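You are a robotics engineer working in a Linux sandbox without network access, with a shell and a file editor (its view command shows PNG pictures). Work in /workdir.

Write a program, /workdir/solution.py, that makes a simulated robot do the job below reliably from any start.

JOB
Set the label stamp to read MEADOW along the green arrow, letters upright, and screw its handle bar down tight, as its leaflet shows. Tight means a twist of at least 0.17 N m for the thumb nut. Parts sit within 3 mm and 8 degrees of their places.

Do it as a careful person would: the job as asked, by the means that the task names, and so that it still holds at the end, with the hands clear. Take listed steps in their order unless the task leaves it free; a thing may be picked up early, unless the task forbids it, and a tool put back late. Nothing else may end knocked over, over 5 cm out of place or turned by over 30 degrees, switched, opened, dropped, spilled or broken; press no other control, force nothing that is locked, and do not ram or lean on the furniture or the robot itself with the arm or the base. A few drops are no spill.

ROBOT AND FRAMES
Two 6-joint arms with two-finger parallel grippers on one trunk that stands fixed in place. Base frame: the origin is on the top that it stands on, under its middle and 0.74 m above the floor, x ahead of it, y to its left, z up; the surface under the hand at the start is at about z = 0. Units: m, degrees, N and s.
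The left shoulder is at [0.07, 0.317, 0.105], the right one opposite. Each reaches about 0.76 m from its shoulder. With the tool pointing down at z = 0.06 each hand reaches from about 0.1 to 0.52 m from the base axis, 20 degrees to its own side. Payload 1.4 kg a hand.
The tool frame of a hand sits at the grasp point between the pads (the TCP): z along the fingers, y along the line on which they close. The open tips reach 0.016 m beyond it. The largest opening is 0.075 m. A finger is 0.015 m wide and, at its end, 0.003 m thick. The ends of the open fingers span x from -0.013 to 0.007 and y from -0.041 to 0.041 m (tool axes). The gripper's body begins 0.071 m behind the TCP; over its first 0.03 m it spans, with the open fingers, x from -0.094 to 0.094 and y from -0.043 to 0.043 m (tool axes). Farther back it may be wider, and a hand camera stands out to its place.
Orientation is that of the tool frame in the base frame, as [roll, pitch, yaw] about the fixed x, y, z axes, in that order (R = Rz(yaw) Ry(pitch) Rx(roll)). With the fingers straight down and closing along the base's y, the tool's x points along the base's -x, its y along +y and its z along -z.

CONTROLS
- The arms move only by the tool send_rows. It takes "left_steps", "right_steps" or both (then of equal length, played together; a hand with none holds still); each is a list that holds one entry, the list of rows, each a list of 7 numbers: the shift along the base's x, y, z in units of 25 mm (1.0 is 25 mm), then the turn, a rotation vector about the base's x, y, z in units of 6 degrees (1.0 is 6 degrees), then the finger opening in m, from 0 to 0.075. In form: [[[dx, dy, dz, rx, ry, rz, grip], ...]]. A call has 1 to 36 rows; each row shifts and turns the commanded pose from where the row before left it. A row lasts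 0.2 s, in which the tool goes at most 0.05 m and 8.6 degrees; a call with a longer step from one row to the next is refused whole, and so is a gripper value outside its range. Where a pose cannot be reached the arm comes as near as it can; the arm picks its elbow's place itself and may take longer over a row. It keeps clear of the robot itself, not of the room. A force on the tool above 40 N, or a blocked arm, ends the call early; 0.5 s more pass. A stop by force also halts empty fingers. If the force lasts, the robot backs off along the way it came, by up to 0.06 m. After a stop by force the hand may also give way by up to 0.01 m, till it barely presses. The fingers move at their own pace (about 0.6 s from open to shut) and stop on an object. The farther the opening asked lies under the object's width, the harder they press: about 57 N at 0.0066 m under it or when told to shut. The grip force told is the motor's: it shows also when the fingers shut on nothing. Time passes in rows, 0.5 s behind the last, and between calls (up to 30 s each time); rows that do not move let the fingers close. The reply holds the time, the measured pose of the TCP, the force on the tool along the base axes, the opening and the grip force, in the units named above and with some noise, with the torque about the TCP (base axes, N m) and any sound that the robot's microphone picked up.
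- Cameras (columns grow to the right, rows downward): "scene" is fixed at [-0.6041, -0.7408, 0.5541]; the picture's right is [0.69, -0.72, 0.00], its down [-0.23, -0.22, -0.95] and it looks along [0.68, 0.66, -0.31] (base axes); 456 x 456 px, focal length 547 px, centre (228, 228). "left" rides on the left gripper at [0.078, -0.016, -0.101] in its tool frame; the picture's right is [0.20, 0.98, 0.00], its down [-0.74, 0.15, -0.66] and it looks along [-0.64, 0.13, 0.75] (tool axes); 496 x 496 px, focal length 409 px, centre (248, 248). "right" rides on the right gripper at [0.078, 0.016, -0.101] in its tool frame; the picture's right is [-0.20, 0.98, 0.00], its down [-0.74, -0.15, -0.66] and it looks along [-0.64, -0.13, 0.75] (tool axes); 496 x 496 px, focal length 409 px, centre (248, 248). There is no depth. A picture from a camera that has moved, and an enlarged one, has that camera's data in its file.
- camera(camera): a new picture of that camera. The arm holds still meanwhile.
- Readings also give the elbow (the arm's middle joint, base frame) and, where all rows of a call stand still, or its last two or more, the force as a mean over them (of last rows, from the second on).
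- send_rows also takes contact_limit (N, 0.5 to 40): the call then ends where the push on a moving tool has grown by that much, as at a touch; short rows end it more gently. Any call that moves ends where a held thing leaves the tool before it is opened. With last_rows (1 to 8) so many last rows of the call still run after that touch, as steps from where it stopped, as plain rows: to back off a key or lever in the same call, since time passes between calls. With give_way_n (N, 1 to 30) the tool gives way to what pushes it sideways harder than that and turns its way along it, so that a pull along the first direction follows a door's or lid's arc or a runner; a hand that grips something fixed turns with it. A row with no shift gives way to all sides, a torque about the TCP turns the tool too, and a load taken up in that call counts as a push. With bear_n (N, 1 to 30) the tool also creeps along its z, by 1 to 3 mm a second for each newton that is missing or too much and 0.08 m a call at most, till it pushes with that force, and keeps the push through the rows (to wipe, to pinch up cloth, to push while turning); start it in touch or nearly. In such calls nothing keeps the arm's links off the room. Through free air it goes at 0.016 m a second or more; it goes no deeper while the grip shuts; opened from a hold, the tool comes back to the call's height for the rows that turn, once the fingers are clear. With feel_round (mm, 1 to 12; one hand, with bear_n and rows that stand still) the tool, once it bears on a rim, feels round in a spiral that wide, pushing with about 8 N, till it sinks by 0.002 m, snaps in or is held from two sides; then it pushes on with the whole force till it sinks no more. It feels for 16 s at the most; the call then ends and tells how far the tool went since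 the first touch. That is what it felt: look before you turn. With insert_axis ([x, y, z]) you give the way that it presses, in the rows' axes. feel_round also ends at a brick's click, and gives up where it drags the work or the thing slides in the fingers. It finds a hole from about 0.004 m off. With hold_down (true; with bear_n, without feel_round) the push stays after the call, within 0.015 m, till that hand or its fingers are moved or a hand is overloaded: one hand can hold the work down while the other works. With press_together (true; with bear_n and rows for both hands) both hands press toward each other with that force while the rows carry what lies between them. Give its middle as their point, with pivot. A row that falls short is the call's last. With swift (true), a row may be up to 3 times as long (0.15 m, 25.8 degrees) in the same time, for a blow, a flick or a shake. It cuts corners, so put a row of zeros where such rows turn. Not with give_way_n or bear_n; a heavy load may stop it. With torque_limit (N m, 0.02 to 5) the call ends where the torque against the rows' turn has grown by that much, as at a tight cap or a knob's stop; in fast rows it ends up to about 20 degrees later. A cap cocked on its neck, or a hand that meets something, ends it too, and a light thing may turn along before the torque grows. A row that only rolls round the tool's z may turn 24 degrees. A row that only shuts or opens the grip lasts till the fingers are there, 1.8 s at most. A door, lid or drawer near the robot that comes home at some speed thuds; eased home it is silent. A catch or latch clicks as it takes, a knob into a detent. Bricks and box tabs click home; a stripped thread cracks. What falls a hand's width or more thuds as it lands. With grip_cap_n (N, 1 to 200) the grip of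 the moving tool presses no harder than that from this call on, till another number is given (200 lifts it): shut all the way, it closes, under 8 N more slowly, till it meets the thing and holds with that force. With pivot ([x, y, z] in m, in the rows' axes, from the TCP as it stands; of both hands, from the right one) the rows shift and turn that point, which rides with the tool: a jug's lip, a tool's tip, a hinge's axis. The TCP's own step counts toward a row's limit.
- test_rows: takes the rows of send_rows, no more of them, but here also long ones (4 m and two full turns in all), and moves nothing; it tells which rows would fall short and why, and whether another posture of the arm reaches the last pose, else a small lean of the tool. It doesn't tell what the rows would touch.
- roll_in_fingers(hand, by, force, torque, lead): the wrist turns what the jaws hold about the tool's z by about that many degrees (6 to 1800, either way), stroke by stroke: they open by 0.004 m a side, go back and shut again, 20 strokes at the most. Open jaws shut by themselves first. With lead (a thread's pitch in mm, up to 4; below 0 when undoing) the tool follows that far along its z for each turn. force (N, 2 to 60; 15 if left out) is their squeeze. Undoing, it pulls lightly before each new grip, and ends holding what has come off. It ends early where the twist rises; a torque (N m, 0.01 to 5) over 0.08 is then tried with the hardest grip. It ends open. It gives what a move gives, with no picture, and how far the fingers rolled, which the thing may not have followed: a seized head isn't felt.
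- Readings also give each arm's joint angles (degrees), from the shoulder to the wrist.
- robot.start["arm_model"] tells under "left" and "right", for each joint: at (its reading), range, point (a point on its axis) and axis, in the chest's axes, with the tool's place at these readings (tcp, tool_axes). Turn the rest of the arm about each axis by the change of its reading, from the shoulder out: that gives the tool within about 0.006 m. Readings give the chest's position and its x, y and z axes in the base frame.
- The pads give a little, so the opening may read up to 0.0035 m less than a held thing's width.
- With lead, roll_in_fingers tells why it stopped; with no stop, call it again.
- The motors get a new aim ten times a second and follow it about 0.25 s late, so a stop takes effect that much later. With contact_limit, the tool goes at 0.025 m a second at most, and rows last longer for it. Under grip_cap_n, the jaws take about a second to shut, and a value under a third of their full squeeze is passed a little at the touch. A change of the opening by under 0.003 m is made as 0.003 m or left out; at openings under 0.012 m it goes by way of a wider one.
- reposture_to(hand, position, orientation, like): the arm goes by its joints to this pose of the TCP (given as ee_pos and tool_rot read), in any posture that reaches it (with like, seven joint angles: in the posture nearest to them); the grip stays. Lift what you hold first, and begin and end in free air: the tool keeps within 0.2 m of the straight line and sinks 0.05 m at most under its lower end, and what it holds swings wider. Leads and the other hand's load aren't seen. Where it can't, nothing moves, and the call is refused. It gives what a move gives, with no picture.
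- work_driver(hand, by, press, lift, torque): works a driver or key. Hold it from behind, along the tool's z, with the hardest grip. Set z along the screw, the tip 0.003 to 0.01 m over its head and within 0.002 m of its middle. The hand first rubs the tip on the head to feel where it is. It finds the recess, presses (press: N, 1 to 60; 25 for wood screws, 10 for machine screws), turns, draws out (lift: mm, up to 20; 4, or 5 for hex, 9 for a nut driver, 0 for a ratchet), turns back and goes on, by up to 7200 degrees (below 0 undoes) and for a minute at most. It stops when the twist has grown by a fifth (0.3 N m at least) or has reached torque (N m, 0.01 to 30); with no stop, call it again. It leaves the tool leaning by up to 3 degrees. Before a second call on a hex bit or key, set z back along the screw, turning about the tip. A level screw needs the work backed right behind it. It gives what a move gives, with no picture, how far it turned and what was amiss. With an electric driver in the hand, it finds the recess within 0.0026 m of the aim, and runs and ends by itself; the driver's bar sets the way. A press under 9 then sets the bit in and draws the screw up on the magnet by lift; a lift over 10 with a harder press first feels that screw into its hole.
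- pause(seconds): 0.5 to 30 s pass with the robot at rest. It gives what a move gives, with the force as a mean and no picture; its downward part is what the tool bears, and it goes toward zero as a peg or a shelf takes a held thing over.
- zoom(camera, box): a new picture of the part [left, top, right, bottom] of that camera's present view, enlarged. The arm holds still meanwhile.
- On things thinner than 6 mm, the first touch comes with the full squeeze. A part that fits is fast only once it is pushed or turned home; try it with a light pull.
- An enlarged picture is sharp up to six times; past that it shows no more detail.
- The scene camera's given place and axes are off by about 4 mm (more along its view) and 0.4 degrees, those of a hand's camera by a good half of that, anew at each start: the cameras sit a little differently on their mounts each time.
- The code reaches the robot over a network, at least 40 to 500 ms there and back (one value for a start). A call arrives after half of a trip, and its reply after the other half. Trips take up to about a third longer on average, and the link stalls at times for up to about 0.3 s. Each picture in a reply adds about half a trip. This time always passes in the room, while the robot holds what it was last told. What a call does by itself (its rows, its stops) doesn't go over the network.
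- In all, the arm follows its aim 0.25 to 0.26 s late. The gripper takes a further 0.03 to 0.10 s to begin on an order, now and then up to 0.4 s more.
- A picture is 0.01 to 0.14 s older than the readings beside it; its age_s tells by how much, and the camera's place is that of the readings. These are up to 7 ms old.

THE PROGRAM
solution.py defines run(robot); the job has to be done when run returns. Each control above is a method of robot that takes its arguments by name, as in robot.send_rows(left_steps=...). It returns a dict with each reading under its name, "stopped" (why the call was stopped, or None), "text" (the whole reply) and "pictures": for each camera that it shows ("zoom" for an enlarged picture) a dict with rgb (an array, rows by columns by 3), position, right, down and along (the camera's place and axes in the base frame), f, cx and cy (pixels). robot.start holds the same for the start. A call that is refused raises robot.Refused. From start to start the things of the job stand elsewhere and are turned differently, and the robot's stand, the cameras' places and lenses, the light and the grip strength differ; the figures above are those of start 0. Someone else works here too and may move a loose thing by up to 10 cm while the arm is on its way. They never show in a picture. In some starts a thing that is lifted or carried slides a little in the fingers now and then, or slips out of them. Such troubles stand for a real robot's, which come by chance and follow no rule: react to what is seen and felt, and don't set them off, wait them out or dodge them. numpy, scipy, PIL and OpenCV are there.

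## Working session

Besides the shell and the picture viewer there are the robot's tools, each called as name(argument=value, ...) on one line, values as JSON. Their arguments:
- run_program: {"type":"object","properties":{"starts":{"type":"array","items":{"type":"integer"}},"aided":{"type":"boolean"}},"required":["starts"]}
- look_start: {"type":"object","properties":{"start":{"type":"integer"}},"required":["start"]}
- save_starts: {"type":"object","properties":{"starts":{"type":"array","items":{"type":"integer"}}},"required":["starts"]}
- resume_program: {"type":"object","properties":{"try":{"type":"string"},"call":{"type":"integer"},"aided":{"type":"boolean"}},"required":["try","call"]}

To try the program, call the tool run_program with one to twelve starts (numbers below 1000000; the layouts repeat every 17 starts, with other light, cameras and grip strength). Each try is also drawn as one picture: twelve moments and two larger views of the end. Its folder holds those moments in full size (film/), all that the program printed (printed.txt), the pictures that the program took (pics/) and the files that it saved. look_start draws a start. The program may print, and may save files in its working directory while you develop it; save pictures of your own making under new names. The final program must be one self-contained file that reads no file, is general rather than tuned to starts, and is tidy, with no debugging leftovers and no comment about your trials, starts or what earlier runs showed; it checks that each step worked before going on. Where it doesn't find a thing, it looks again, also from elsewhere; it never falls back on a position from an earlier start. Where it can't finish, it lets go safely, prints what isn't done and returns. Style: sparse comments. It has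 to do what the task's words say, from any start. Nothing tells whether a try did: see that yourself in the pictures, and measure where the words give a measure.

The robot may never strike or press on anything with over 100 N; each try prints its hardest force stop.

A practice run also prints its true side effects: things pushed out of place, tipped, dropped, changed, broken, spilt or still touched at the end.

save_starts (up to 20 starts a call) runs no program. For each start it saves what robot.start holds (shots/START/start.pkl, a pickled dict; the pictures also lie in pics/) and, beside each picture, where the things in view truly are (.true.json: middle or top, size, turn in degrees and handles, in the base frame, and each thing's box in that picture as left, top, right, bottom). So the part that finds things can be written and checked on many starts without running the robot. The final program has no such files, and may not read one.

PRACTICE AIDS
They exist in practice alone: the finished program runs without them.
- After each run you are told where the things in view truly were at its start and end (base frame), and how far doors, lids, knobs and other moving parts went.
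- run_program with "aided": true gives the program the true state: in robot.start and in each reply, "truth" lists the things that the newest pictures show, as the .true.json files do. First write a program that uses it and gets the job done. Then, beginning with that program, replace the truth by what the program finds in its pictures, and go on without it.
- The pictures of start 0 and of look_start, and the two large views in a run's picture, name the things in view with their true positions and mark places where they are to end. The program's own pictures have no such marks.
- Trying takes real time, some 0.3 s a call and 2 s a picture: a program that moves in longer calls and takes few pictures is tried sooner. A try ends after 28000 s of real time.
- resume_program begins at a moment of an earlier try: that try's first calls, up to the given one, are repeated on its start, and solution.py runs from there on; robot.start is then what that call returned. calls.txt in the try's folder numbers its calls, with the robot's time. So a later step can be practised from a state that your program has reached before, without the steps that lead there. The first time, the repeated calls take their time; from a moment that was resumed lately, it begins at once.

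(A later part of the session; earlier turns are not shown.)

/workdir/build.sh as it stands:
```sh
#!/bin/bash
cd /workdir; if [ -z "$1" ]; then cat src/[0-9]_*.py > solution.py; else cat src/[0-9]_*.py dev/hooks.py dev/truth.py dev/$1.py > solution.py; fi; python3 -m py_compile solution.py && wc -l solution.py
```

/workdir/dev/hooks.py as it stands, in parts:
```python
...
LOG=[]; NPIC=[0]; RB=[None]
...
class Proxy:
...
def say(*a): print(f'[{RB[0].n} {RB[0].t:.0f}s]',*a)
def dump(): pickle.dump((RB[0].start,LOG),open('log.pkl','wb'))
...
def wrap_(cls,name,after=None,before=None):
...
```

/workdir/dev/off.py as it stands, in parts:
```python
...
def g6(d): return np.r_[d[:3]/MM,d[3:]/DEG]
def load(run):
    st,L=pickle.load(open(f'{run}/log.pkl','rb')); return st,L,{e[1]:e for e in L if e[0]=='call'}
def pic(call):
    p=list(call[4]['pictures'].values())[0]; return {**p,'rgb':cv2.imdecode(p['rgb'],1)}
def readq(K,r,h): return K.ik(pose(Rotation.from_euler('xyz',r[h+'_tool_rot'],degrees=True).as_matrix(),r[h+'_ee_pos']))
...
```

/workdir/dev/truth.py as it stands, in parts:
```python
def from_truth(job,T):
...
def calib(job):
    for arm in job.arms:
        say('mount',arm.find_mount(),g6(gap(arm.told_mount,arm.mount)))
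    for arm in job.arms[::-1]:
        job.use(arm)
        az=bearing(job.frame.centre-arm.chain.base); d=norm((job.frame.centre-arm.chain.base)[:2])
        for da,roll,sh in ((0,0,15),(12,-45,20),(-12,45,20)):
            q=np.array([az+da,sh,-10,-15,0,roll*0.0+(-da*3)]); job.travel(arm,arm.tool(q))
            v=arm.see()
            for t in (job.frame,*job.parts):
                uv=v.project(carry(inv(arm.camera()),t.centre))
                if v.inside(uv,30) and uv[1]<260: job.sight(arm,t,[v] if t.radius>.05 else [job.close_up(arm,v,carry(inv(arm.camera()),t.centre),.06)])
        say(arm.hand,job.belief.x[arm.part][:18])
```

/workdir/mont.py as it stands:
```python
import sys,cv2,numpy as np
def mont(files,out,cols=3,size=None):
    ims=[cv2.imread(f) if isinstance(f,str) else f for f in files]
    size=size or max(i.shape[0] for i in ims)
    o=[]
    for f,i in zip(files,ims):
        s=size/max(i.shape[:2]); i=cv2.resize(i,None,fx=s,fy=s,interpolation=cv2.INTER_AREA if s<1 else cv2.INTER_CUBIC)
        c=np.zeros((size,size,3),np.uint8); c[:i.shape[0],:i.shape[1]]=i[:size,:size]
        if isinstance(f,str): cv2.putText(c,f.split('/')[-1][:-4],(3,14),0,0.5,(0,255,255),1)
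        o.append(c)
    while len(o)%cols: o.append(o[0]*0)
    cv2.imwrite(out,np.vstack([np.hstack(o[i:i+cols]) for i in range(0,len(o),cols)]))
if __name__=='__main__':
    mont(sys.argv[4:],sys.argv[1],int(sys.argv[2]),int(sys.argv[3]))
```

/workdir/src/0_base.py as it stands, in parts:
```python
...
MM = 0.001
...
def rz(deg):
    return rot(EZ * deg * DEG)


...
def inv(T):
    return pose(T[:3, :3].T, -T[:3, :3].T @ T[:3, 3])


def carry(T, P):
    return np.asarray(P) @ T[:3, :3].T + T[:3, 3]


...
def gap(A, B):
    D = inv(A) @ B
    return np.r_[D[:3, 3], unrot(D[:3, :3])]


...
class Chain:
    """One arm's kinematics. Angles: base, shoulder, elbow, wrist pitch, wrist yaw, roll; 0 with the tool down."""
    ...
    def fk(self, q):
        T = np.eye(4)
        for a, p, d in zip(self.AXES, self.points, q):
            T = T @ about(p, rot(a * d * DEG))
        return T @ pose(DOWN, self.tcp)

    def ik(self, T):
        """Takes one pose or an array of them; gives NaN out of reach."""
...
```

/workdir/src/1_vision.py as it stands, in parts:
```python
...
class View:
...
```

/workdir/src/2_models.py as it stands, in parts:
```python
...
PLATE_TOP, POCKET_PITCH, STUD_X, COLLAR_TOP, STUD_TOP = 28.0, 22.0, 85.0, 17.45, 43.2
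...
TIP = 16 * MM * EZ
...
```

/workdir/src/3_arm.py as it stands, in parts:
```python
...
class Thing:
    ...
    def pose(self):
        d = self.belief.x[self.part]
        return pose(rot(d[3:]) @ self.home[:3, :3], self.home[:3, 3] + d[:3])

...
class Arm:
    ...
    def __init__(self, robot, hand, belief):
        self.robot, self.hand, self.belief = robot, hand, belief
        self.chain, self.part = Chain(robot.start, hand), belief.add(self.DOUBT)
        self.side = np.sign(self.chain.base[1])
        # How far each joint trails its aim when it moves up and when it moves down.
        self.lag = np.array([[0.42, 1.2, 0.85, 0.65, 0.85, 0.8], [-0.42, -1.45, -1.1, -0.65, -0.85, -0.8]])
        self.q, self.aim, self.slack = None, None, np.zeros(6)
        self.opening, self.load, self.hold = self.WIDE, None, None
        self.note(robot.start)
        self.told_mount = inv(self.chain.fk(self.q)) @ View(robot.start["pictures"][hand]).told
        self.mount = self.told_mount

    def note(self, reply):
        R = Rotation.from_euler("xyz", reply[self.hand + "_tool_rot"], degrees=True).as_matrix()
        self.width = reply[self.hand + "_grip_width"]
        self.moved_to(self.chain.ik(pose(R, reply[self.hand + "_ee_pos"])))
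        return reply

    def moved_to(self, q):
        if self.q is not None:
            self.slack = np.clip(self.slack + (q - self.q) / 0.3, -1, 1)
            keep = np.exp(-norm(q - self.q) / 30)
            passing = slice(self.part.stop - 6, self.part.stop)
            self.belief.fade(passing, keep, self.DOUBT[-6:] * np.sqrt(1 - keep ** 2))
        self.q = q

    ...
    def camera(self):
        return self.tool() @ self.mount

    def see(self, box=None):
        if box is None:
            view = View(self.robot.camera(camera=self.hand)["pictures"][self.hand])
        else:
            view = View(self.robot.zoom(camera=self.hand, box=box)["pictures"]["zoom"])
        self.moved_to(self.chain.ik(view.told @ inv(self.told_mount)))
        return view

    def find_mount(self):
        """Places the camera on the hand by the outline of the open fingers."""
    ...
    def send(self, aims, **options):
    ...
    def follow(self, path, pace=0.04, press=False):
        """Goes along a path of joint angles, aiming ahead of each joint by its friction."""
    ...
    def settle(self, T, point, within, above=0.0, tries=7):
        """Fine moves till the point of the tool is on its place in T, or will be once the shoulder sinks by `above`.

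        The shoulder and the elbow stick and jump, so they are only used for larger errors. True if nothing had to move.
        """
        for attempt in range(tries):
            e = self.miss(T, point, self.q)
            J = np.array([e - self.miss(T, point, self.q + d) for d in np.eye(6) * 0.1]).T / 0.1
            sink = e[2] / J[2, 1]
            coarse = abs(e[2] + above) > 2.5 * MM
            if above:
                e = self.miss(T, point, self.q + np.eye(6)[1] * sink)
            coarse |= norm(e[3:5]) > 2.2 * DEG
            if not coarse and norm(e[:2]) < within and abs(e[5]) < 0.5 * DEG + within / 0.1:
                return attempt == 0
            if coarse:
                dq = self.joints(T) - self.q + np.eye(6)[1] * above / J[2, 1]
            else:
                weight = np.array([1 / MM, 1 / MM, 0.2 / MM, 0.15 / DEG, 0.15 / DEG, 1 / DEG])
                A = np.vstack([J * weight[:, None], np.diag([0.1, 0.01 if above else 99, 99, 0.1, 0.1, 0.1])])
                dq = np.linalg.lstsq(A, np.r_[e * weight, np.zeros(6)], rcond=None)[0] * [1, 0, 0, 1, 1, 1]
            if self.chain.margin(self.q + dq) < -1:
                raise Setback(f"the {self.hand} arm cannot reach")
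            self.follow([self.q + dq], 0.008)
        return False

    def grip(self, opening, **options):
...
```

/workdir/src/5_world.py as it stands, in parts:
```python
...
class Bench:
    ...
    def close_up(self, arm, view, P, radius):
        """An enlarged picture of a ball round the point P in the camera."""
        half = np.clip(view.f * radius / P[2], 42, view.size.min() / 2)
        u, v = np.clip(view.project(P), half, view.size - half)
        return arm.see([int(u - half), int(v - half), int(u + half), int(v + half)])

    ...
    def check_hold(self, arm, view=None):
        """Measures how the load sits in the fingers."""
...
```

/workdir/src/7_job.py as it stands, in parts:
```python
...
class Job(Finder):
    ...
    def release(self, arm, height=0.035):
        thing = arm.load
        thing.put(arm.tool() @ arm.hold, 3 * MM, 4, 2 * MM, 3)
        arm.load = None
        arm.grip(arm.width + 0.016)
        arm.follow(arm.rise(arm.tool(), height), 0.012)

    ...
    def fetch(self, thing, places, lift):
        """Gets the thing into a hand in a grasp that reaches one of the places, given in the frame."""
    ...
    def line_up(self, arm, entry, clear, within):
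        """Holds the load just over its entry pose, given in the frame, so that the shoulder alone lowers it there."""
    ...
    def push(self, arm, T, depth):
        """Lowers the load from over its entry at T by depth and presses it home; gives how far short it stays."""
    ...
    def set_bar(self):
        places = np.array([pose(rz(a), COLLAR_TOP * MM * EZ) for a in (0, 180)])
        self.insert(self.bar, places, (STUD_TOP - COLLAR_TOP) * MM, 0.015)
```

View /workdir/p.png

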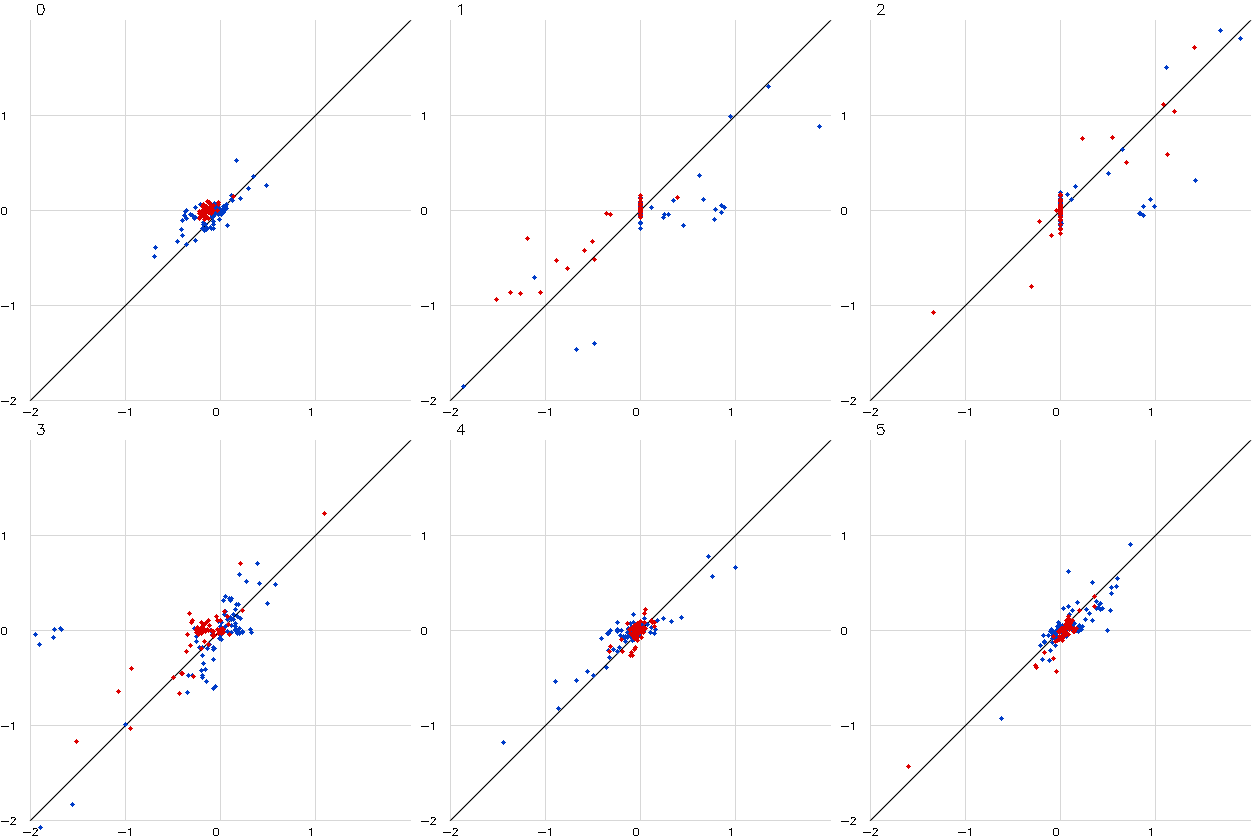

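```bash
cd /workdir && cat > an1.py <<'E'
exec(open('dev/off.py').read())
st,L,C=load('runs/009_start5')
F=[e for e in L if e[0]=='follow']
K=Chain(st,'left'); print(K.low,K.high)
for e in F:
    if 73<=e[1]<=88: print(e[1],e[3],e[4]-e[3],e[5]-e[3])
print(C[80][4]['text']); print(C[80][3])
for n in range(76,88): print(n,C[n][4]['t'],C[n][4].get('left_contact_force'),C[n][4].get('left_joint angles'),C[n][4].get('left_ee_pos'))
E
python3 an1.py
```

```text
[-173.  -88.  -88. -178.  -88. -118.] [148. 118.  85.  -2.  88. 118.]
73 [ -76.69  -31.19   49.2   -17.81   -0.56 -102.7 ] [ 31.25  48.15 -46.42  -1.7    1.28  59.38] [ 31.51  48.52 -46.71  -1.21   1.46  59.29]
76 [-45.08  17.21   2.64 -19.14   0.94 -43.65] [-0.35  0.13  3.27 -3.91 -0.07  0.74] [-0.36  0.03  1.49 -1.34  0.16  0.9 ]
77 [-45.45  17.24   4.13 -20.48   1.1  -42.75] [-0.17 -0.67  2.69 -3.66 -0.24 -0.12] [-0.16 -1.47  1.71 -1.73 -0.01 -0.06]
78 [-45.6   15.78   5.84 -22.21   1.08 -42.81] [-0.09  0.79  0.99 -1.94 -0.23 -0.07] [-0.04  0.01  0.03 -0.04 -0.   -0.06]
79 [-45.65  15.79   5.87 -22.25   1.08 -42.86] [-0.06  0.78  0.96 -1.9  -0.23 -0.03] [-0.   -0.1   0.11 -0.15  0.01  0.  ]
80 [-45.65  15.69   5.98 -22.41   1.09 -42.86] [-0.06  0.88  0.84 -1.74 -0.24 -0.03] [ 0.    0.03 -0.04  0.01 -0.   -0.  ]
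81 [-45.65  15.72   5.94 -22.4    1.09 -42.86] [-0.06  0.85  0.88 -1.75 -0.24 -0.03] [-0.04 -0.03  0.04 -0.08  0.07  0.03]
82 [-45.68  15.69   5.99 -22.48   1.16 -42.83] [-0.02  0.89  0.84 -1.67 -0.31 -0.06] [ 0.02  0.03 -0.04  0.01 -0.   -0.02]
83 [-45.66  15.72   5.95 -22.47   1.16 -42.85] [-0.03  0.86  0.88 -1.68 -0.31 -0.04] [ 0.04  0.05 -0.06  0.01 -0.   -0.04]
86 [-45.46  15.65   6.01 -22.55   1.22 -43.09] [ 0.49 -0.48  2.45 -3.31 -1.44 -0.2 ] [ 0.26 -1.41  2.37 -3.54 -1.18 -0.16]
87 [-45.2   14.24   8.38 -26.09   0.03 -43.25] [ 0.36  0.96  0.08  0.22 -0.21 -0.08] [ 0.36  0.99  0.16  0.12 -0.18 -0.08]
t: 138.7
left_ee_pos: [0.302, 0.1, 0.0846]
left_tool_rot: [178.7, -0.2, 91.5]
left_contact_force: [1.3, 0.5, 7.3]
left_wrist_torque: [0.01, 0.07, -0.03]
left_grip_width: 0.0232
left_grasp_force: 26.4
left_joint angles: [45.6, 15.7, 0.0, 95.9, 67.7, 91.1, -42.9]
left_elbow: [0.1241, 0.235, 0.3591]
right_ee_pos: [0.2065, -0.5079, 0.2082]
right_tool_rot: [180.0, 10.2, 125.1]
right_contact_force: [-0.1, 0.1, 0.3]
right_wrist_torque: [0.01, -0.01, 0.01]
right_grip_width: 0.0391
right_grasp_force: 0.0
right_joint angles: [-54.8, -0.6, 0.0, 85.1, 85.4, 90.0, 0.1]
right_elbow: [0.0697, -0.314, 0.369]
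left joints allow a turn about the tool's z of: [70.0, -170.0]
chest position: [0.0001, 0.0001, 0.1052]
chest axes: [[1.0, 0.0, 0.0001], [0.0, 1.0, 0.0], [-0.0001, 0.0, 1.0]]
{'left_steps': [[[-0.10652766468347785, 0.003938336346236415, -0.24938530013127846, 0.02991633710289986, 0.1997999590150964, 0.01321608174134148, 0.0], [-0.05369057589430071, -0.1363753427939507, -0.17633176698653052, -0.014688814229440959, 0.013387838960510275, -0.09099412624299852, 0.0], [0.0, 0.0, 0.0, 0.0, 0.0, 0.0, 0.0], [0.0, 0.0, 0.0, 0.0, 0.0, 0.0, 0.0], [0.1601242028971983, 0.1323296043048794, 0.4254456541618884, -0.016219565985848297, -0.21283426281247853, 0.07797933224541363, 0.0]]]}
76 131.8 [0.1, -1.6, 8.8] [45.4, 17.2, 0.0, 94.1, 69.6, 91.1, -42.8] [0.3027, 0.1008, 0.0848]
77 133.8 [1.1, -0.1, 5.3] [45.6, 15.7, 0.0, 95.8, 67.8, 91.1, -42.9] [0.3019, 0.1004, 0.0848]
78 135.4 [0.5, -1.0, 8.0] [45.6, 15.7, 0.0, 95.9, 67.8, 91.1, -42.9] [0.3018, 0.1002, 0.0846]
79 137.1 [0.4, -0.4, 8.6] [45.6, 15.7, 0.0, 95.9, 67.7, 91.1, -42.9] [0.3019, 0.1001, 0.0846]
80 138.7 [1.3, 0.5, 7.3] [45.6, 15.7, 0.0, 95.9, 67.7, 91.1, -42.9] [0.302, 0.1, 0.0846]
81 140.3 [-0.1, -0.4, 8.1] [45.6, 15.7, 0.0, 95.9, 67.6, 91.1, -42.9] [0.3021, 0.0999, 0.0846]
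82 141.9 [0.9, -0.4, 6.8] [45.6, 15.7, 0.0, 95.9, 67.6, 91.1, -42.9] [0.3023, 0.0999, 0.0846]
83 143.6 [0.5, 0.2, 8.2] [45.6, 15.7, 0.0, 95.9, 67.6, 91.2, -42.9] [0.3026, 0.0999, 0.0846]Traceback (most recent call last):
  File "/workdir/an1.py", line 8, in <module>
    for n in range(76,88): print(n,C[n][4]['t'],C[n][4].get('left_contact_force'),C[n][4].get('left_joint angles'),C[n][4].get('left_ee_pos'))
                                   ~~~~~~~^^^^^
KeyError: 't'
```

```bash
cd /workdir && python3 mont.py p.png 2 640 runs/009_start5/d0075_frame.jpg runs/009_start5/d0085_frame.jpg runs/009_start5/d0089_frame.jpg runs/009_start5/d0100_frame.jpg
```

```text
(no output)
```

View /workdir/p.png

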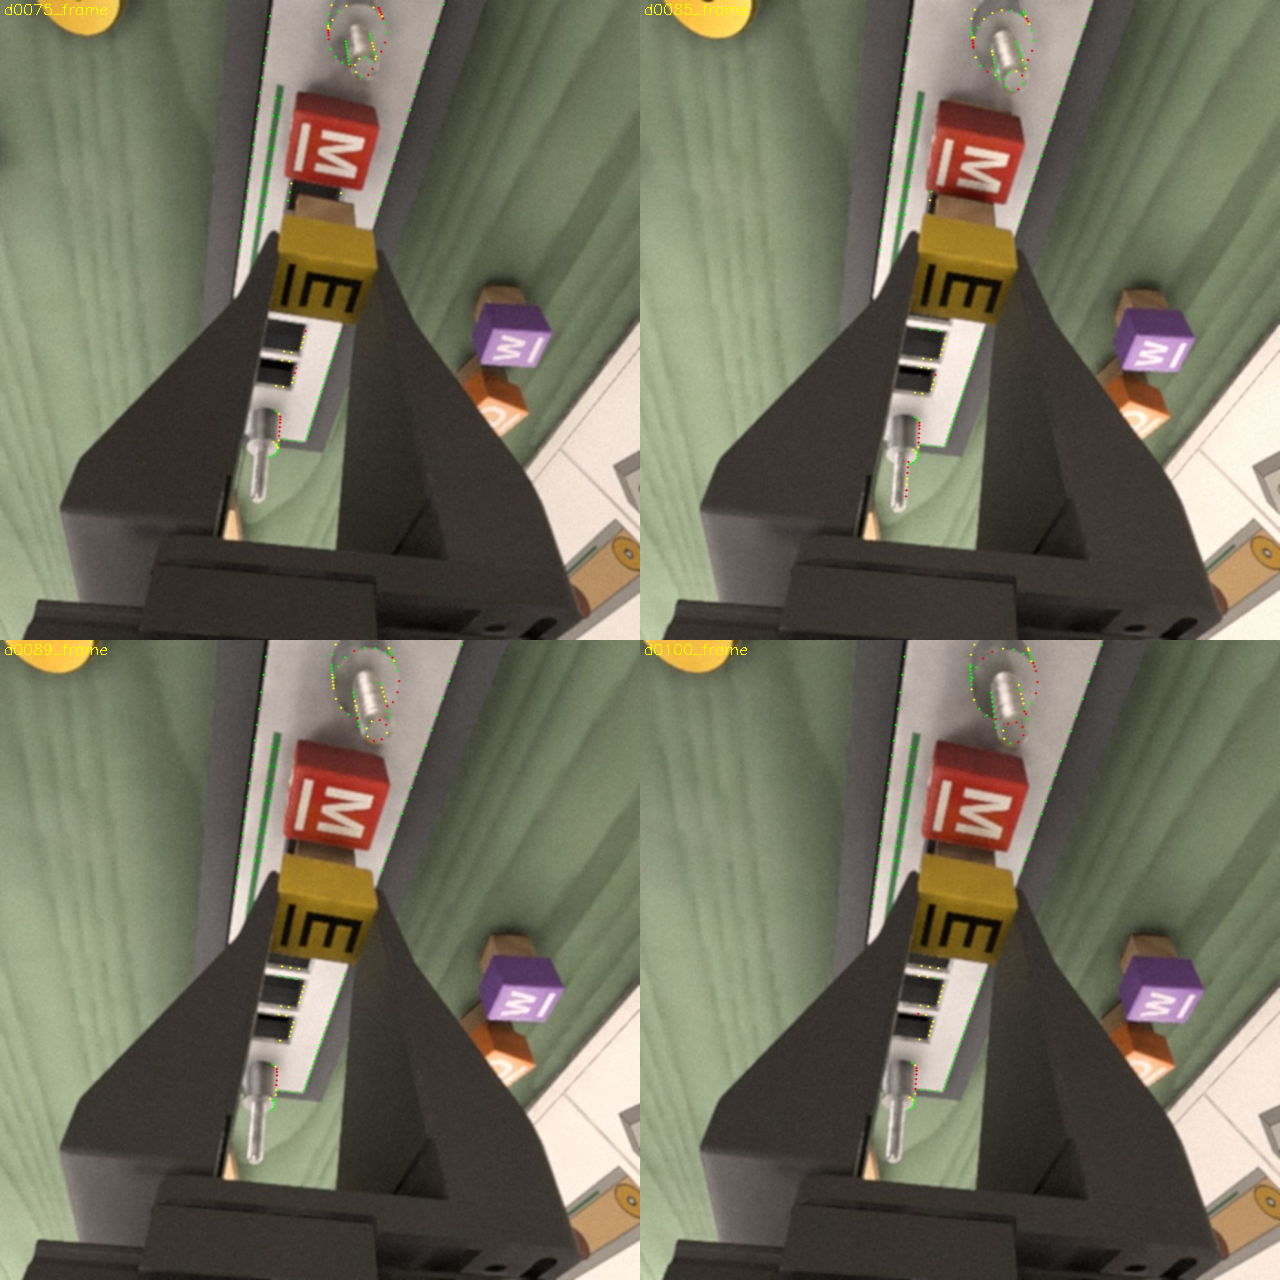

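```bash
cd /workdir && python3 mont.py p.png 2 700 runs/009_start5/d0085_hold.jpg runs/009_start5/d0219_hold.jpg runs/009_start5/d0053_hold.jpg runs/009_start5/d0363_hold.jpg; python3 -c "
import json
for t in json.load(open('shots/5/pics/000_scene.true.json'))[:30] if isinstance(json.load(open('shots/5/pics/000_scene.true.json')),list) else json.load(open('shots/5/pics/000_scene.true.json')).items(): print(t)" | cut -c1-400 | head -20
```

```text
('time_s', 0.0)
('things', [{'name': 'letter block', 'centre': [0.389, 0.112, 0.017], 'size': [0.02, 0.024, 0.034], 'yaw': -179.0, 'tilt': 0, 'foot_top_z': [0.0, 0.034], 'box': [265, 145, 281, 164]}, {'name': 'letter block', 'centre': [0.125, 0.169, 0.017], 'size': [0.02, 0.024, 0.034], 'yaw': 179.0, 'tilt': 0, 'foot_top_z': [0.0, 0.034], 'box': [141, 200, 157, 218]}, {'name': 'letter block', 'centre': [0.177, 0.
```

View /workdir/p.png

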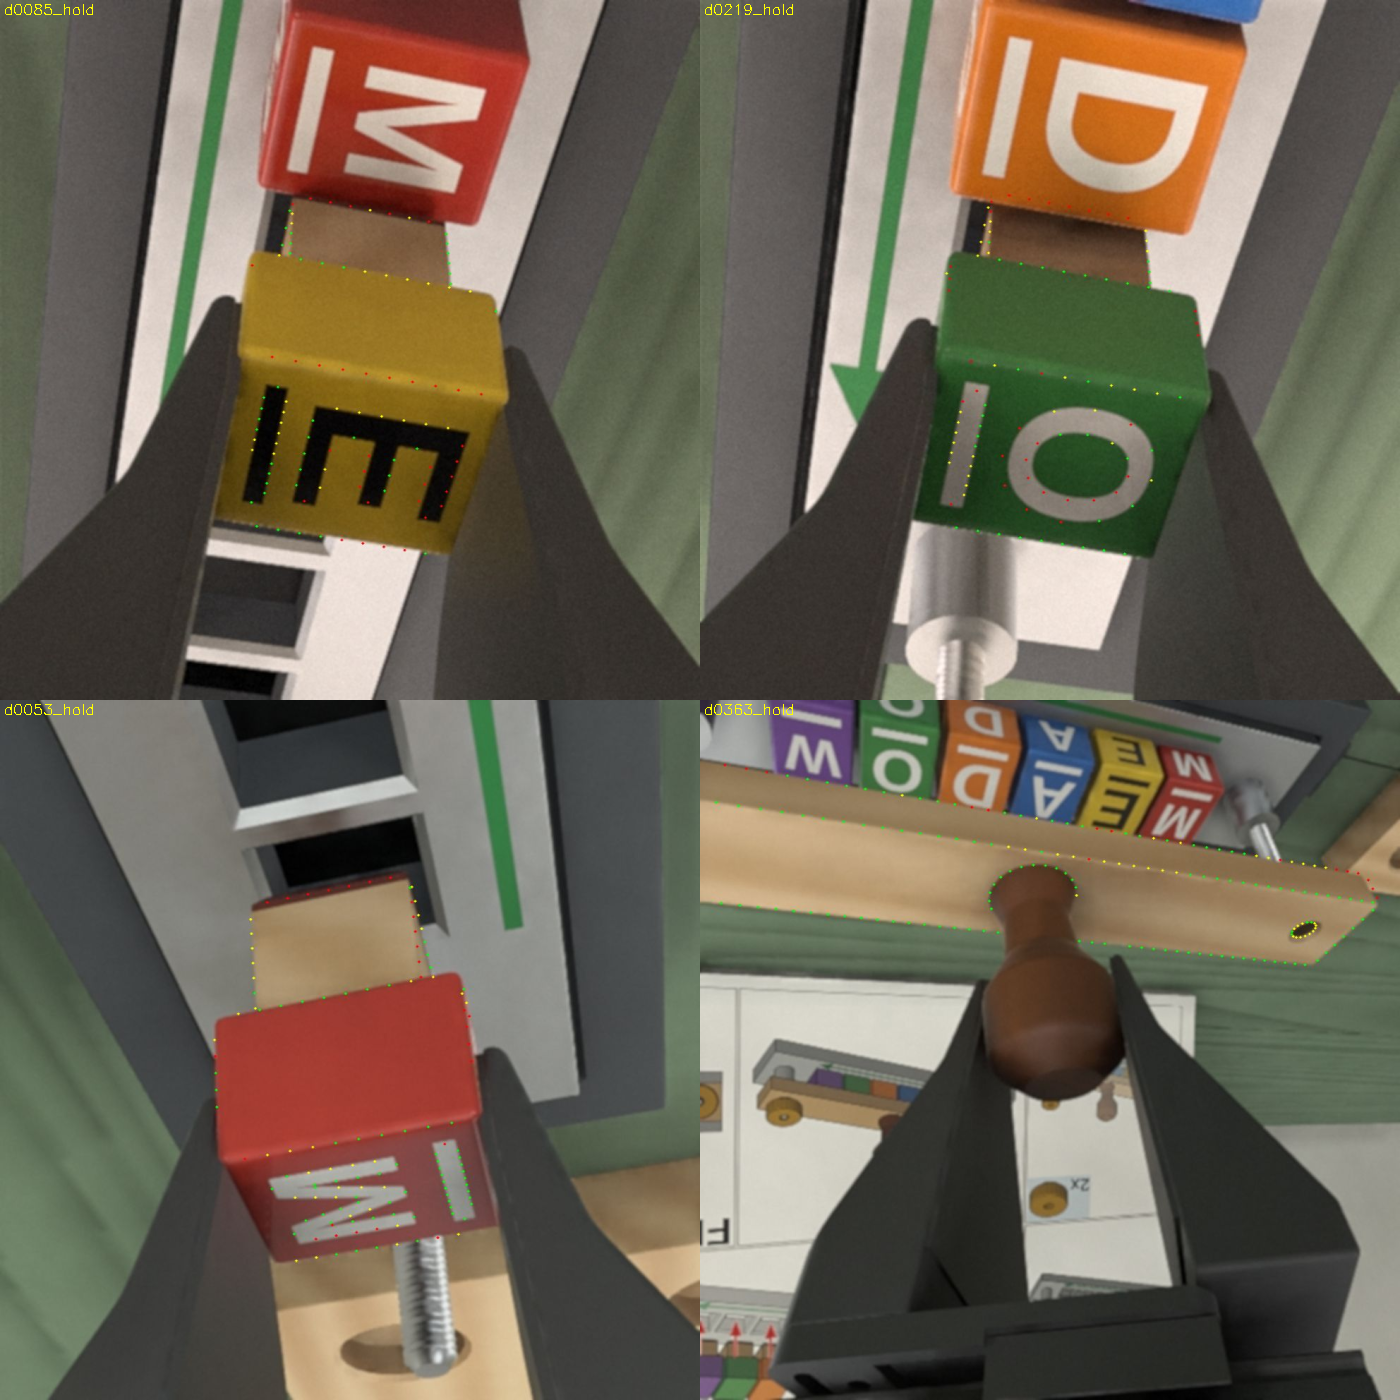

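```bash
cd /workdir && find / -name "*.ttf" -o -name "*.otf" 2>/dev/null | grep -v ^/proc | head; cat > an1.py <<'E'
exec(open('dev/off.py').read())
st,L,C=load('runs/009_start5')
F=[e for e in L if e[0]=='follow']
K={h:Chain(st,h) for h in ('left','right')}
M={h:inv(K[h].fk(readq(K[h],st,h)))@View(st['pictures'][h]).told for h in K}
R=[]
for e in F:
    n=e[1]
    if n+1 in C and C[n+1][2]=='camera' and not e[7].get('press'):
        h=e[2]; q=K[h].ik(View(pic(C[n+1])).told@inv(M[h]))
        q2=K[h].ik(View(pic(C[n+2])).told@inv(M[h])) if C.get(n+2,[0,0,0])[2]=='zoom' else q*np.nan
        R.append((h,e[4]-e[3],e[5]-e[3],q-e[5],q2-q))
        if np.abs(e[4]-e[3]).max()<3: print(n,h[0],e[4]-e[3],'got',e[5]-e[3],'then',q-e[5],q2-q)
E
python3 an1.py
```

```text
51 r [-0.09  0.    0.    0.02  0.01 -0.  ] got [-0.03  0.    0.02 -0.04 -0.02 -0.06] then [-0.02  0.04  0.05 -0.03  0.1   0.09] [-0.01 -0.02  0.04 -0.01  0.    0.01]
54 r [ 0.14  0.    0.   -0.05 -0.06 -0.05] got [ 0.14 -0.05 -0.   -0.06 -0.2  -0.12] then [-0.03  0.05 -0.02  0.06  0.09  0.11] [-0.  0. -0.  0.  0. -0.]
83 l [-0.03  0.86  0.88 -1.68 -0.31 -0.04] got [ 0.04  0.05 -0.06  0.01 -0.   -0.04] then [ 0.18 -0.1   0.1  -0.08  0.05 -0.21] [-0.01 -0.02  0.02 -0.01  0.01  0.01]
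87 l [ 0.36  0.96  0.08  0.22 -0.21 -0.08] got [ 0.36  0.99  0.16  0.12 -0.18 -0.08] then [ 0.16 -0.06  0.08 -0.04  0.08 -0.21] [-0.05 -0.   -0.   -0.01  0.01  0.01]
95 l [ 0.05  0.    0.    0.17 -0.11 -0.08] got [ 0.01 -0.01  0.02 -0.   -0.   -0.01] then [ 0.21 -0.05  0.07 -0.06  0.02 -0.25] [-0. -0.  0. -0.  0.  0.]
98 l [-0.18  0.    0.    0.16 -0.02  0.44] got [-0.2  -0.02 -0.01  0.22 -0.03  0.23] then [ 0.21  0.06 -0.07 -0.    0.03 -0.21] [ 0. -0.  0. -0.  0.  0.]
144 l [-0.07  0.    0.   -0.07 -0.05  0.08] got [-0.01 -0.06  0.09 -0.31  0.02  0.01] then [ 0.2   0.04 -0.02  0.01  0.05 -0.24] [ 0.    0.02 -0.01  0.02 -0.   -0.  ]
147 l [-0.15  0.    0.    0.12 -0.09  0.39] got [-0.15  0.   -0.05  0.11 -0.06  0.3 ] then [ 0.2  -0.03  0.07 -0.1   0.07 -0.28] [0. 0. 0. 0. 0. 0.]
150 l [-0.14  0.    0.    0.11  0.04  0.41] got [-0.19  0.08 -0.11  0.31 -0.02  0.27] then [ 0.2  -0.07  0.06 -0.08  0.06 -0.26] [ 0.01  0.01 -0.02  0.01  0.   -0.01]
177 l [ 0.06 -1.12  0.66 -0.99  0.02 -0.11] got [ 0.02 -0.71  0.64 -0.99  0.04 -0.22] then [ 0.2  -0.04  0.04 -0.02  0.07 -0.27] [ 0.  0. -0.  0.  0.  0.]
180 l [ 0.22 -1.85  1.69 -1.55 -0.67  0.18] got [ 0.12 -1.85  1.89 -1.84 -0.53  0.29] then [ 0.21  0.07 -0.08  0.03  0.05 -0.23] [-0.   -0.    0.01 -0.    0.01 -0.01]
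183 l [-0.09  0.    0.    0.11 -0.16  0.42] got [-0.19 -0.01  0.01  0.12 -0.08  0.22] then [ 0.21  0.02 -0.02 -0.04  0.07 -0.2 ] [0. 0. 0. 0. 0. 0.]
186 l [-0.07  0.    0.    0.06 -0.17  0.43] got [-0.19  0.01  0.    0.03 -0.07  0.28] then [ 0.2  -0.01 -0.   -0.04  0.07 -0.27] [ 0.01 -0.02  0.02 -0.01 -0.   -0.01]
217 l [-0.06  0.    0.   -0.33 -0.01 -0.05] got [-0.12 -0.06  0.12 -0.48  0.05 -0.16] then [ 0.21 -0.03  0.06 -0.01  0.09 -0.21] [-0.01 -0.01  0.02 -0.01  0.    0.01]
221 l [0.04 0.   0.   0.12 0.03 0.21] got [-0.02 -0.04  0.06  0.05  0.06  0.02] then [ 0.2  -0.05 -0.   -0.02  0.03 -0.24] [-0. -0.  0. -0.  0. -0.]
239 l [-0.01  0.    0.    0.32  0.03  0.18] got [-0.04 -0.01  0.09  0.    0.07  0.02] then [ 0.22 -0.03  0.02  0.01 -0.03 -0.29] [-0. -0.  0.  0. -0. -0.]
242 l [ 0.12  0.    0.    0.01 -0.49  0.39] got [ 0.16  0.06 -0.07  0.04 -0.48  0.22] then [ 0.16 -0.08  0.11 -0.07  0.07 -0.15] [-0. -0.  0.  0. -0. -0.]
251 l [-0.05  0.    0.   -0.11 -0.12  0.01] got [-0.02 -0.07  0.07 -0.15  0.02  0.04] then [ 0.18  0.01  0.04 -0.02 -0.01 -0.26] [-0.  0. -0.  0.  0.  0.]
258 l [-0.    0.    0.    0.16 -0.1  -0.01] got [-0.02  0.06 -0.05  0.07  0.07  0.01] then [ 0.25 -0.03  0.09 -0.08 -0.05 -0.25] [ 0.02  0.   -0.    0.   -0.   -0.02]
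304 l [-0.05  0.    0.    0.03 -0.08 -0.01] got [-0.04  0.01 -0.02  0.01  0.    0.04] then [ 0.23 -0.04  0.08 -0.04  0.03 -0.28] [ 0.03  0.   -0.    0.01 -0.   -0.  ]
310 l [ 0.05  0.    0.    0.12 -0.05 -0.05] got [ 0.02 -0.04  0.06 -0.02 -0.   -0.12] then [ 0.14  0.02  0.01 -0.03  0.09 -0.22] [ 0.01 -0.01  0.05 -0.03  0.   -0.01]
313 l [ 0.07  0.    0.    0.08 -0.33  0.09] got [-0.16  0.06 -0.1   0.11 -0.03  0.24] then [ 0.18 -0.06  0.1  -0.1   0.03 -0.22] [-0.  0.  0.  0.  0. -0.]
339 r [-0.12  0.    0.    0.03  0.04  0.1 ] got [-0.02 -0.    0.01 -0.01  0.03  0.12] then [-0.02 -0.07  0.16 -0.11 -0.    0.05] [nan nan nan nan nan nan]
354 r [-0.09  0.    0.    0.07 -0.08  0.03] got [ 0.04  0.05 -0.03  0.14 -0.27 -0.05] then [ 0.   -0.1   0.11 -0.05  0.07  0.11] [nan nan nan nan nan nan]
362 r [-0.11  0.    0.   -0.07 -0.02 -0.  ] got [ 0.01  0.05 -0.03 -0.01 -0.05 -0.1 ] then [-0.03 -0.13  0.21 -0.15  0.07  0.13] [nan nan nan nan nan nan]
370 r [-0.1   0.    0.   -0.01 -0.04 -0.  ] got [0. 0. 0. 0. 0. 0.] then [-0.01 -0.1   0.16 -0.08  0.02  0.08] [nan nan nan nan nan nan]
375 r [-0.11  0.    0.   -0.03 -0.01  0.02] got [-0.02  0.01 -0.01  0.01 -0.03 -0.07] then [-0.02 -0.15  0.24 -0.15  0.08  0.12] [nan nan nan nan nan nan]
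391 r [-0.22  0.    0.   -0.18 -0.02  0.13] got [-0.01  0.01  0.01 -0.02  0.01  0.01] then [ 0.01 -0.11  0.23 -0.12  0.05  0.09] [nan nan nan nan nan nan]
399 r [-0.13  0.    0.   -0.13 -0.02  0.01] got [ 0.02  0.01 -0.01  0.01 -0.01 -0.02] then [ 0.07 -0.11  0.22 -0.13 -0.09 -0.01] [nan nan nan nan nan nan]
407 r [-0.15  0.    0.   -0.25 -0.02  0.15] got [-0.02 -0.01  0.01 -0.01  0.01  0.02] then [ 0.07 -0.12  0.24 -0.18 -0.02  0.01] [nan nan nan nan nan nan]
415 r [-0.15  0.    0.   -0.19 -0.08  0.02] got [-0.01 -0.    0.05 -0.03 -0.05 -0.08] then [ 0.06 -0.09  0.1   0.   -0.04  0.04] [nan nan nan nan nan nan]
```

```bash
cd /workdir && cat > an1.py <<'E'
exec(open('dev/off.py').read())
st,L,C=load('runs/009_start5')
K={h:Chain(st,h) for h in ('left','right')}
TT=lambda r,h:pose(Rotation.from_euler('xyz',r[h+'_tool_rot'],degrees=True).as_matrix(),r[h+'_ee_pos'])
M={h:inv(TT(st,h))@View(st['pictures'][h]).told for h in K}
print(C[1][4].keys(), C[1][4]['text'], {k:v for k,v in pic(C[1]).items() if k!='rgb'},{k:v for k,v in st['pictures']['left'].items() if k!='rgb'},st['left_ee_pos'],st['left_tool_rot'])
for h in K:
  print(M[h])
  for n in C:
    if n+1 in C and C[n+1][2]=='camera' and C[n][2]=='send_rows' and C[n+1][3]['camera']==h and n%3==0:
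        T=TT(C[n][4],h); V=View(pic(C[n+1])).told
        print(h,n,readq(K[h],C[n][4],h).round(0),g6(gap(np.eye(4),inv(T)@V@inv(M[h]))),((V@inv(M[h]))[:3,3]-T[:3,3])/MM)
E
python3 an1.py
```

```text
dict_keys(['stopped', 'text', 'taken', 'truth', 'pictures']) taken {'position': array([0.32, 0.28, 0.21]), 'right': array([-0.21,  0.98, -0.02]), 'down': array([0.74, 0.17, 0.65]), 'along': array([ 0.64,  0.12, -0.76]), 'f': 409.4, 'cx': 248.0, 'cy': 248.0, 'age_s': 0.017} {'position': array([0.32, 0.28, 0.21]), 'right': array([-0.21,  0.98, -0.02]), 'down': array([0.74, 0.17, 0.65]), 'along': array([ 0.64,  0.13, -0.76]), 'f': 409.4, 'cx': 248.0, 'cy': 248.0, 'age_s': 0.044} [0.3982, 0.2925, 0.1124] [-179.1, -0.4, -179.6]
[[ 0.2  -0.74 -0.64  0.08]
 [ 0.98  0.15  0.13 -0.02]
 [ 0.   -0.66  0.75 -0.1 ]
 [ 0.    0.    0.    1.  ]]
left 24 [-33.  20. -10. -15.  -0. -36.] [ 0.64  0.81 -0.24 -0.05  0.05  0.06] [0.5  0.9  0.23]
left 63 [ -80.  -32.   47.  -15.   -0. -100.] [1.93 0.69 0.04 0.03 0.07 0.05] [ 1.94 -0.67 -0.06]
left 87 [-45.  15.   9. -26.  -0. -43.] [ 0.94  0.79 -0.02 -0.08  0.04  0.05] [0.76 0.96 0.01]
left 105 [-45.  16.   8. -26.  -1. -43.] [ 1.11  0.87  0.3  -0.06  0.04  0.07] [ 0.85  1.12 -0.33]
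left 126 [-76.   2.  33. -34.   1. -82.] [ 1.41  0.91 -0.18 -0.04 -0.02  0.02] [ 1.65 -0.32  0.2 ]
left 144 [-48.  21.   1. -23.   1. -41.] [ 0.94  1.09  0.17 -0.01  0.07  0.04] [ 1.07  0.96 -0.14]
left 147 [-48.  21.   1. -22.   1. -41.] [ 0.92  1.24  0.12 -0.09  0.    0.08] [ 1.22  0.94 -0.09]
left 150 [-48.  21.   1. -22.   1. -41.] [ 0.93  1.21 -0.12 -0.1  -0.02  0.06] [1.19 0.95 0.15]
left 159 [-35.  39. -20. -20.   1. 111.] [ 0.89 -0.26  0.02 -0.1   0.07  0.08] [ 0.02 -0.92 -0.03]
left 177 [-50.  24.  -3. -22.   0. -39.] [ 1.03  1.18 -0.1  -0.07  0.03  0.08] [1.17 1.05 0.11]
left 180 [-50.  22.  -1. -24.   0. -39.] [ 0.81  1.34  0.01 -0.04  0.05  0.02] [ 1.33  0.83 -0.  ]
left 183 [-50.  22.  -1. -24.   0. -39.] [ 0.82  1.39  0.02 -0.09  0.02 -0.01] [ 1.38  0.84 -0.01]
left 186 [-50.  22.  -1. -24.   0. -39.] [ 0.81  1.34 -0.09 -0.09  0.01  0.07] [1.32 0.84 0.1 ]
left 195 [-51.  24.  -2. -23.   0. -39.] [ 0.92  0.97 -0.01 -0.08  0.04  0.1 ] [0.96 0.94 0.01]
left 258 [-49.  18.   4. -33.  -6. -39.] [ 1.07  1.2   0.02 -0.03 -0.03  0.01] [ 1.19  1.07 -0.2 ]
left 267 [-41.  43. -34.  -8.   0. -41.] [ 0.6   1.32 -0.2  -0.11  0.01  0.04] [1.22 0.78 0.2 ]
left 285 [-47.  10.  24. -33.   1.  85.] [ 0.7  -0.11  0.03 -0.02 -0.    0.06] [-0.48 -0.52 -0.04]
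left 318 [-54.  32. -16. -17.   1. -35.] [ 0.89  1.28 -0.01 -0.05  0.06  0.04] [1.27 0.9  0.02]
[[-0.2  -0.74 -0.64  0.08]
 [ 0.98 -0.15 -0.13  0.02]
 [ 0.   -0.66  0.75 -0.1 ]
 [ 0.    0.    0.    1.  ]]
right 6 [ 56.  15. -10. -15.   0.   0.] [ 0.21  0.08 -0.02 -0.09  0.03 -0.03] [-0.19 -0.13 -0.01]
right 15 [ 44.  20. -10. -15.  -0.  36.] [ 0.25  0.06  0.2  -0.05  0.02 -0.02] [-0.09 -0.22 -0.22]
right 51 [ 59.  35. -21. -36.  13.  26.] [ 0.22  0.08  0.42 -0.11  0.   -0.06] [-0.1  -0.02 -0.47]
right 54 [ 59.  35. -21. -36.  13.  26.] [ 0.26  0.01  0.22 -0.11  0.03 -0.06] [-0.03 -0.13 -0.31]
right 321 [ 15.  -7.  28. -33.   7.  22.] [ 0.32 -0.19  0.2  -0.02 -0.03 -0.04] [-0.1  -0.3  -0.28]
right 330 [ 57.  38. -41.  -9.  -3. -29.] [-0.12 -0.12  0.32  0.01  0.02 -0.04] [ 0.21 -0.   -0.3 ]
right 339 [ 57.  36. -37. -13.  -3. -30.] [ 0.02 -0.2   0.16 -0.01 -0.02 -0.03] [ 0.1  -0.16 -0.17]
right 354 [ 58.  22. -12. -34.  -6. -32.] [ 0.19 -0.01 -0.32 -0.08 -0.01 -0.11] [-0.26 -0.16  0.21]
right 375 [ 58.  22. -13. -33.  -6. -32.] [ 0.37 -0.22 -0.09 -0.09 -0.01 -0.1 ] [-0.25 -0.35 -0.09]
right 399 [ 59.  14.  -1. -45.  -9. -33.] [ 0.57 -0.01 -0.01  0.02 -0.06 -0.05] [-0.45 -0.18 -0.28]
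right 426 [ 59.  15.   1. -47. -10. -32.] [ 0.57 -0.18 -0.29 -0.07 -0.02 -0.08] [-0.5  -0.44 -0.09]
```

```bash
cd /workdir && python3 - <<'E'
import re
p='src/3_arm.py'; s=open(p).read()
s=s.replace('''        self.told_mount = inv(self.chain.fk(self.q)) @ View(robot.start["pictures"][hand]).told
        self.mount = self.told_mount
''','''        self.mount = inv(self.chain.fk(self.q)) @ View(robot.start["pictures"][hand]).told
''')
s=s.replace('''            view = View(self.robot.camera(camera=self.hand)["pictures"][self.hand])
        else:
            view = View(self.robot.zoom(camera=self.hand, box=box)["pictures"]["zoom"])
        self.moved_to(self.chain.ik(view.told @ inv(self.told_mount)))
        return view
''','''            return View(self.robot.camera(camera=self.hand)["pictures"][self.hand])
        return View(self.robot.zoom(camera=self.hand, box=box)["pictures"]["zoom"])
''')
s=s.replace("inv(self.told_mount)","inv(self.mount)")
s=s.replace('''            self.follow([self.q + dq], 0.008)
        return False
''','''            self.inch(dq)
        return False

    def inch(self, dq):
        """A short move. What a joint fell short by, or went too far, is added to its next one."""
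        goal, way = self.q + dq, np.array([dq > 0.03, dq < -0.03])
        aim = goal + ((self.lag + self.trim) * way).sum(0)
        self.send([aim] * 3 + [goal + (self.lag + self.trim).mean(0)])
        short = goal - self.q
        stuck = np.abs(short) > 0.7 * np.abs(dq)
        self.trim = np.clip(self.trim + way * (0.6 * np.clip(short, -0.4, 0.4) + 0.04 * stuck * np.sign(dq)), -0.6, 0.6)
''')
s=s.replace("        self.q, self.aim, self.slack = None, None, np.zeros(6)\n","        self.q, self.aim, self.slack, self.trim = None, None, np.zeros(6), np.zeros((2, 6))\n")
open(p,'w').write(s)
p='dev/truth.py'; s=open(p).read()
s=s.replace("say('mount',arm.find_mount(),g6(gap(arm.told_mount,arm.mount)))","m=arm.mount; say('mount',arm.find_mount(),g6(gap(m,arm.mount)))")
open(p,'w').write(s)
p='dev/hooks.py'; s=open(p).read()
s+='''def _ia(s,r,st,dq): LOG.append(('inch',RB[0].n,s.hand,st,dq,s.q-st,s.trim.copy()))
wrap_(Arm,'inch',_ia,lambda s,*a,**k:s.q.copy())
'''
open(p,'w').write(s)
E
cat > dev/x2.py <<'E'
def tr(robot):
    for t in robot.truth or []:
        if t['name'] in('thumb nut','handle bar'): say('   truth',{k:v for k,v in t.items() if k not in('box','size')})
def run(robot):
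    robot=Proxy(robot); job=Job(robot)
    try:
        from_truth(job,robot.start['truth']); calib(job)
        job.set_bar(); say('SEATED bar',job.bar.seated)
        for nut,x in zip(job.nuts,(-85,85)):
            places=np.array([pose(rz(a),np.array([x,0,STUD_TOP])*MM) for a in range(0,360,15)])
            arm,place=job.fetch(nut,places,0.008)
            T=job.line_up(arm,place,0.015,0.4*MM)
            job.push(arm,T,1.0*MM); say(robot.last['text'])
            v=arm.see(); job.check_hold(arm,v); tr(robot)
            for k in range(8):
                r=arm.note(robot.roll_in_fingers(hand=arm.hand,by=720,force=15,lead=1.0,torque=0.25)); say(r['text'])
                v=arm.see(); job.close_up(arm,v,carry(inv(arm.mount),TIP/2),0.03); tr(robot)
                if r['stopped']: break
            arm.aim=None; job.release(arm); arm.see(); tr(robot)
    except Exception: print(traceback.format_exc())
    for a in job.arms: say(a.hand,job.belief.x[a.part],a.lag,a.trim)
    dump()
E
./build.sh x2
```

```text
1209 solution.py
```

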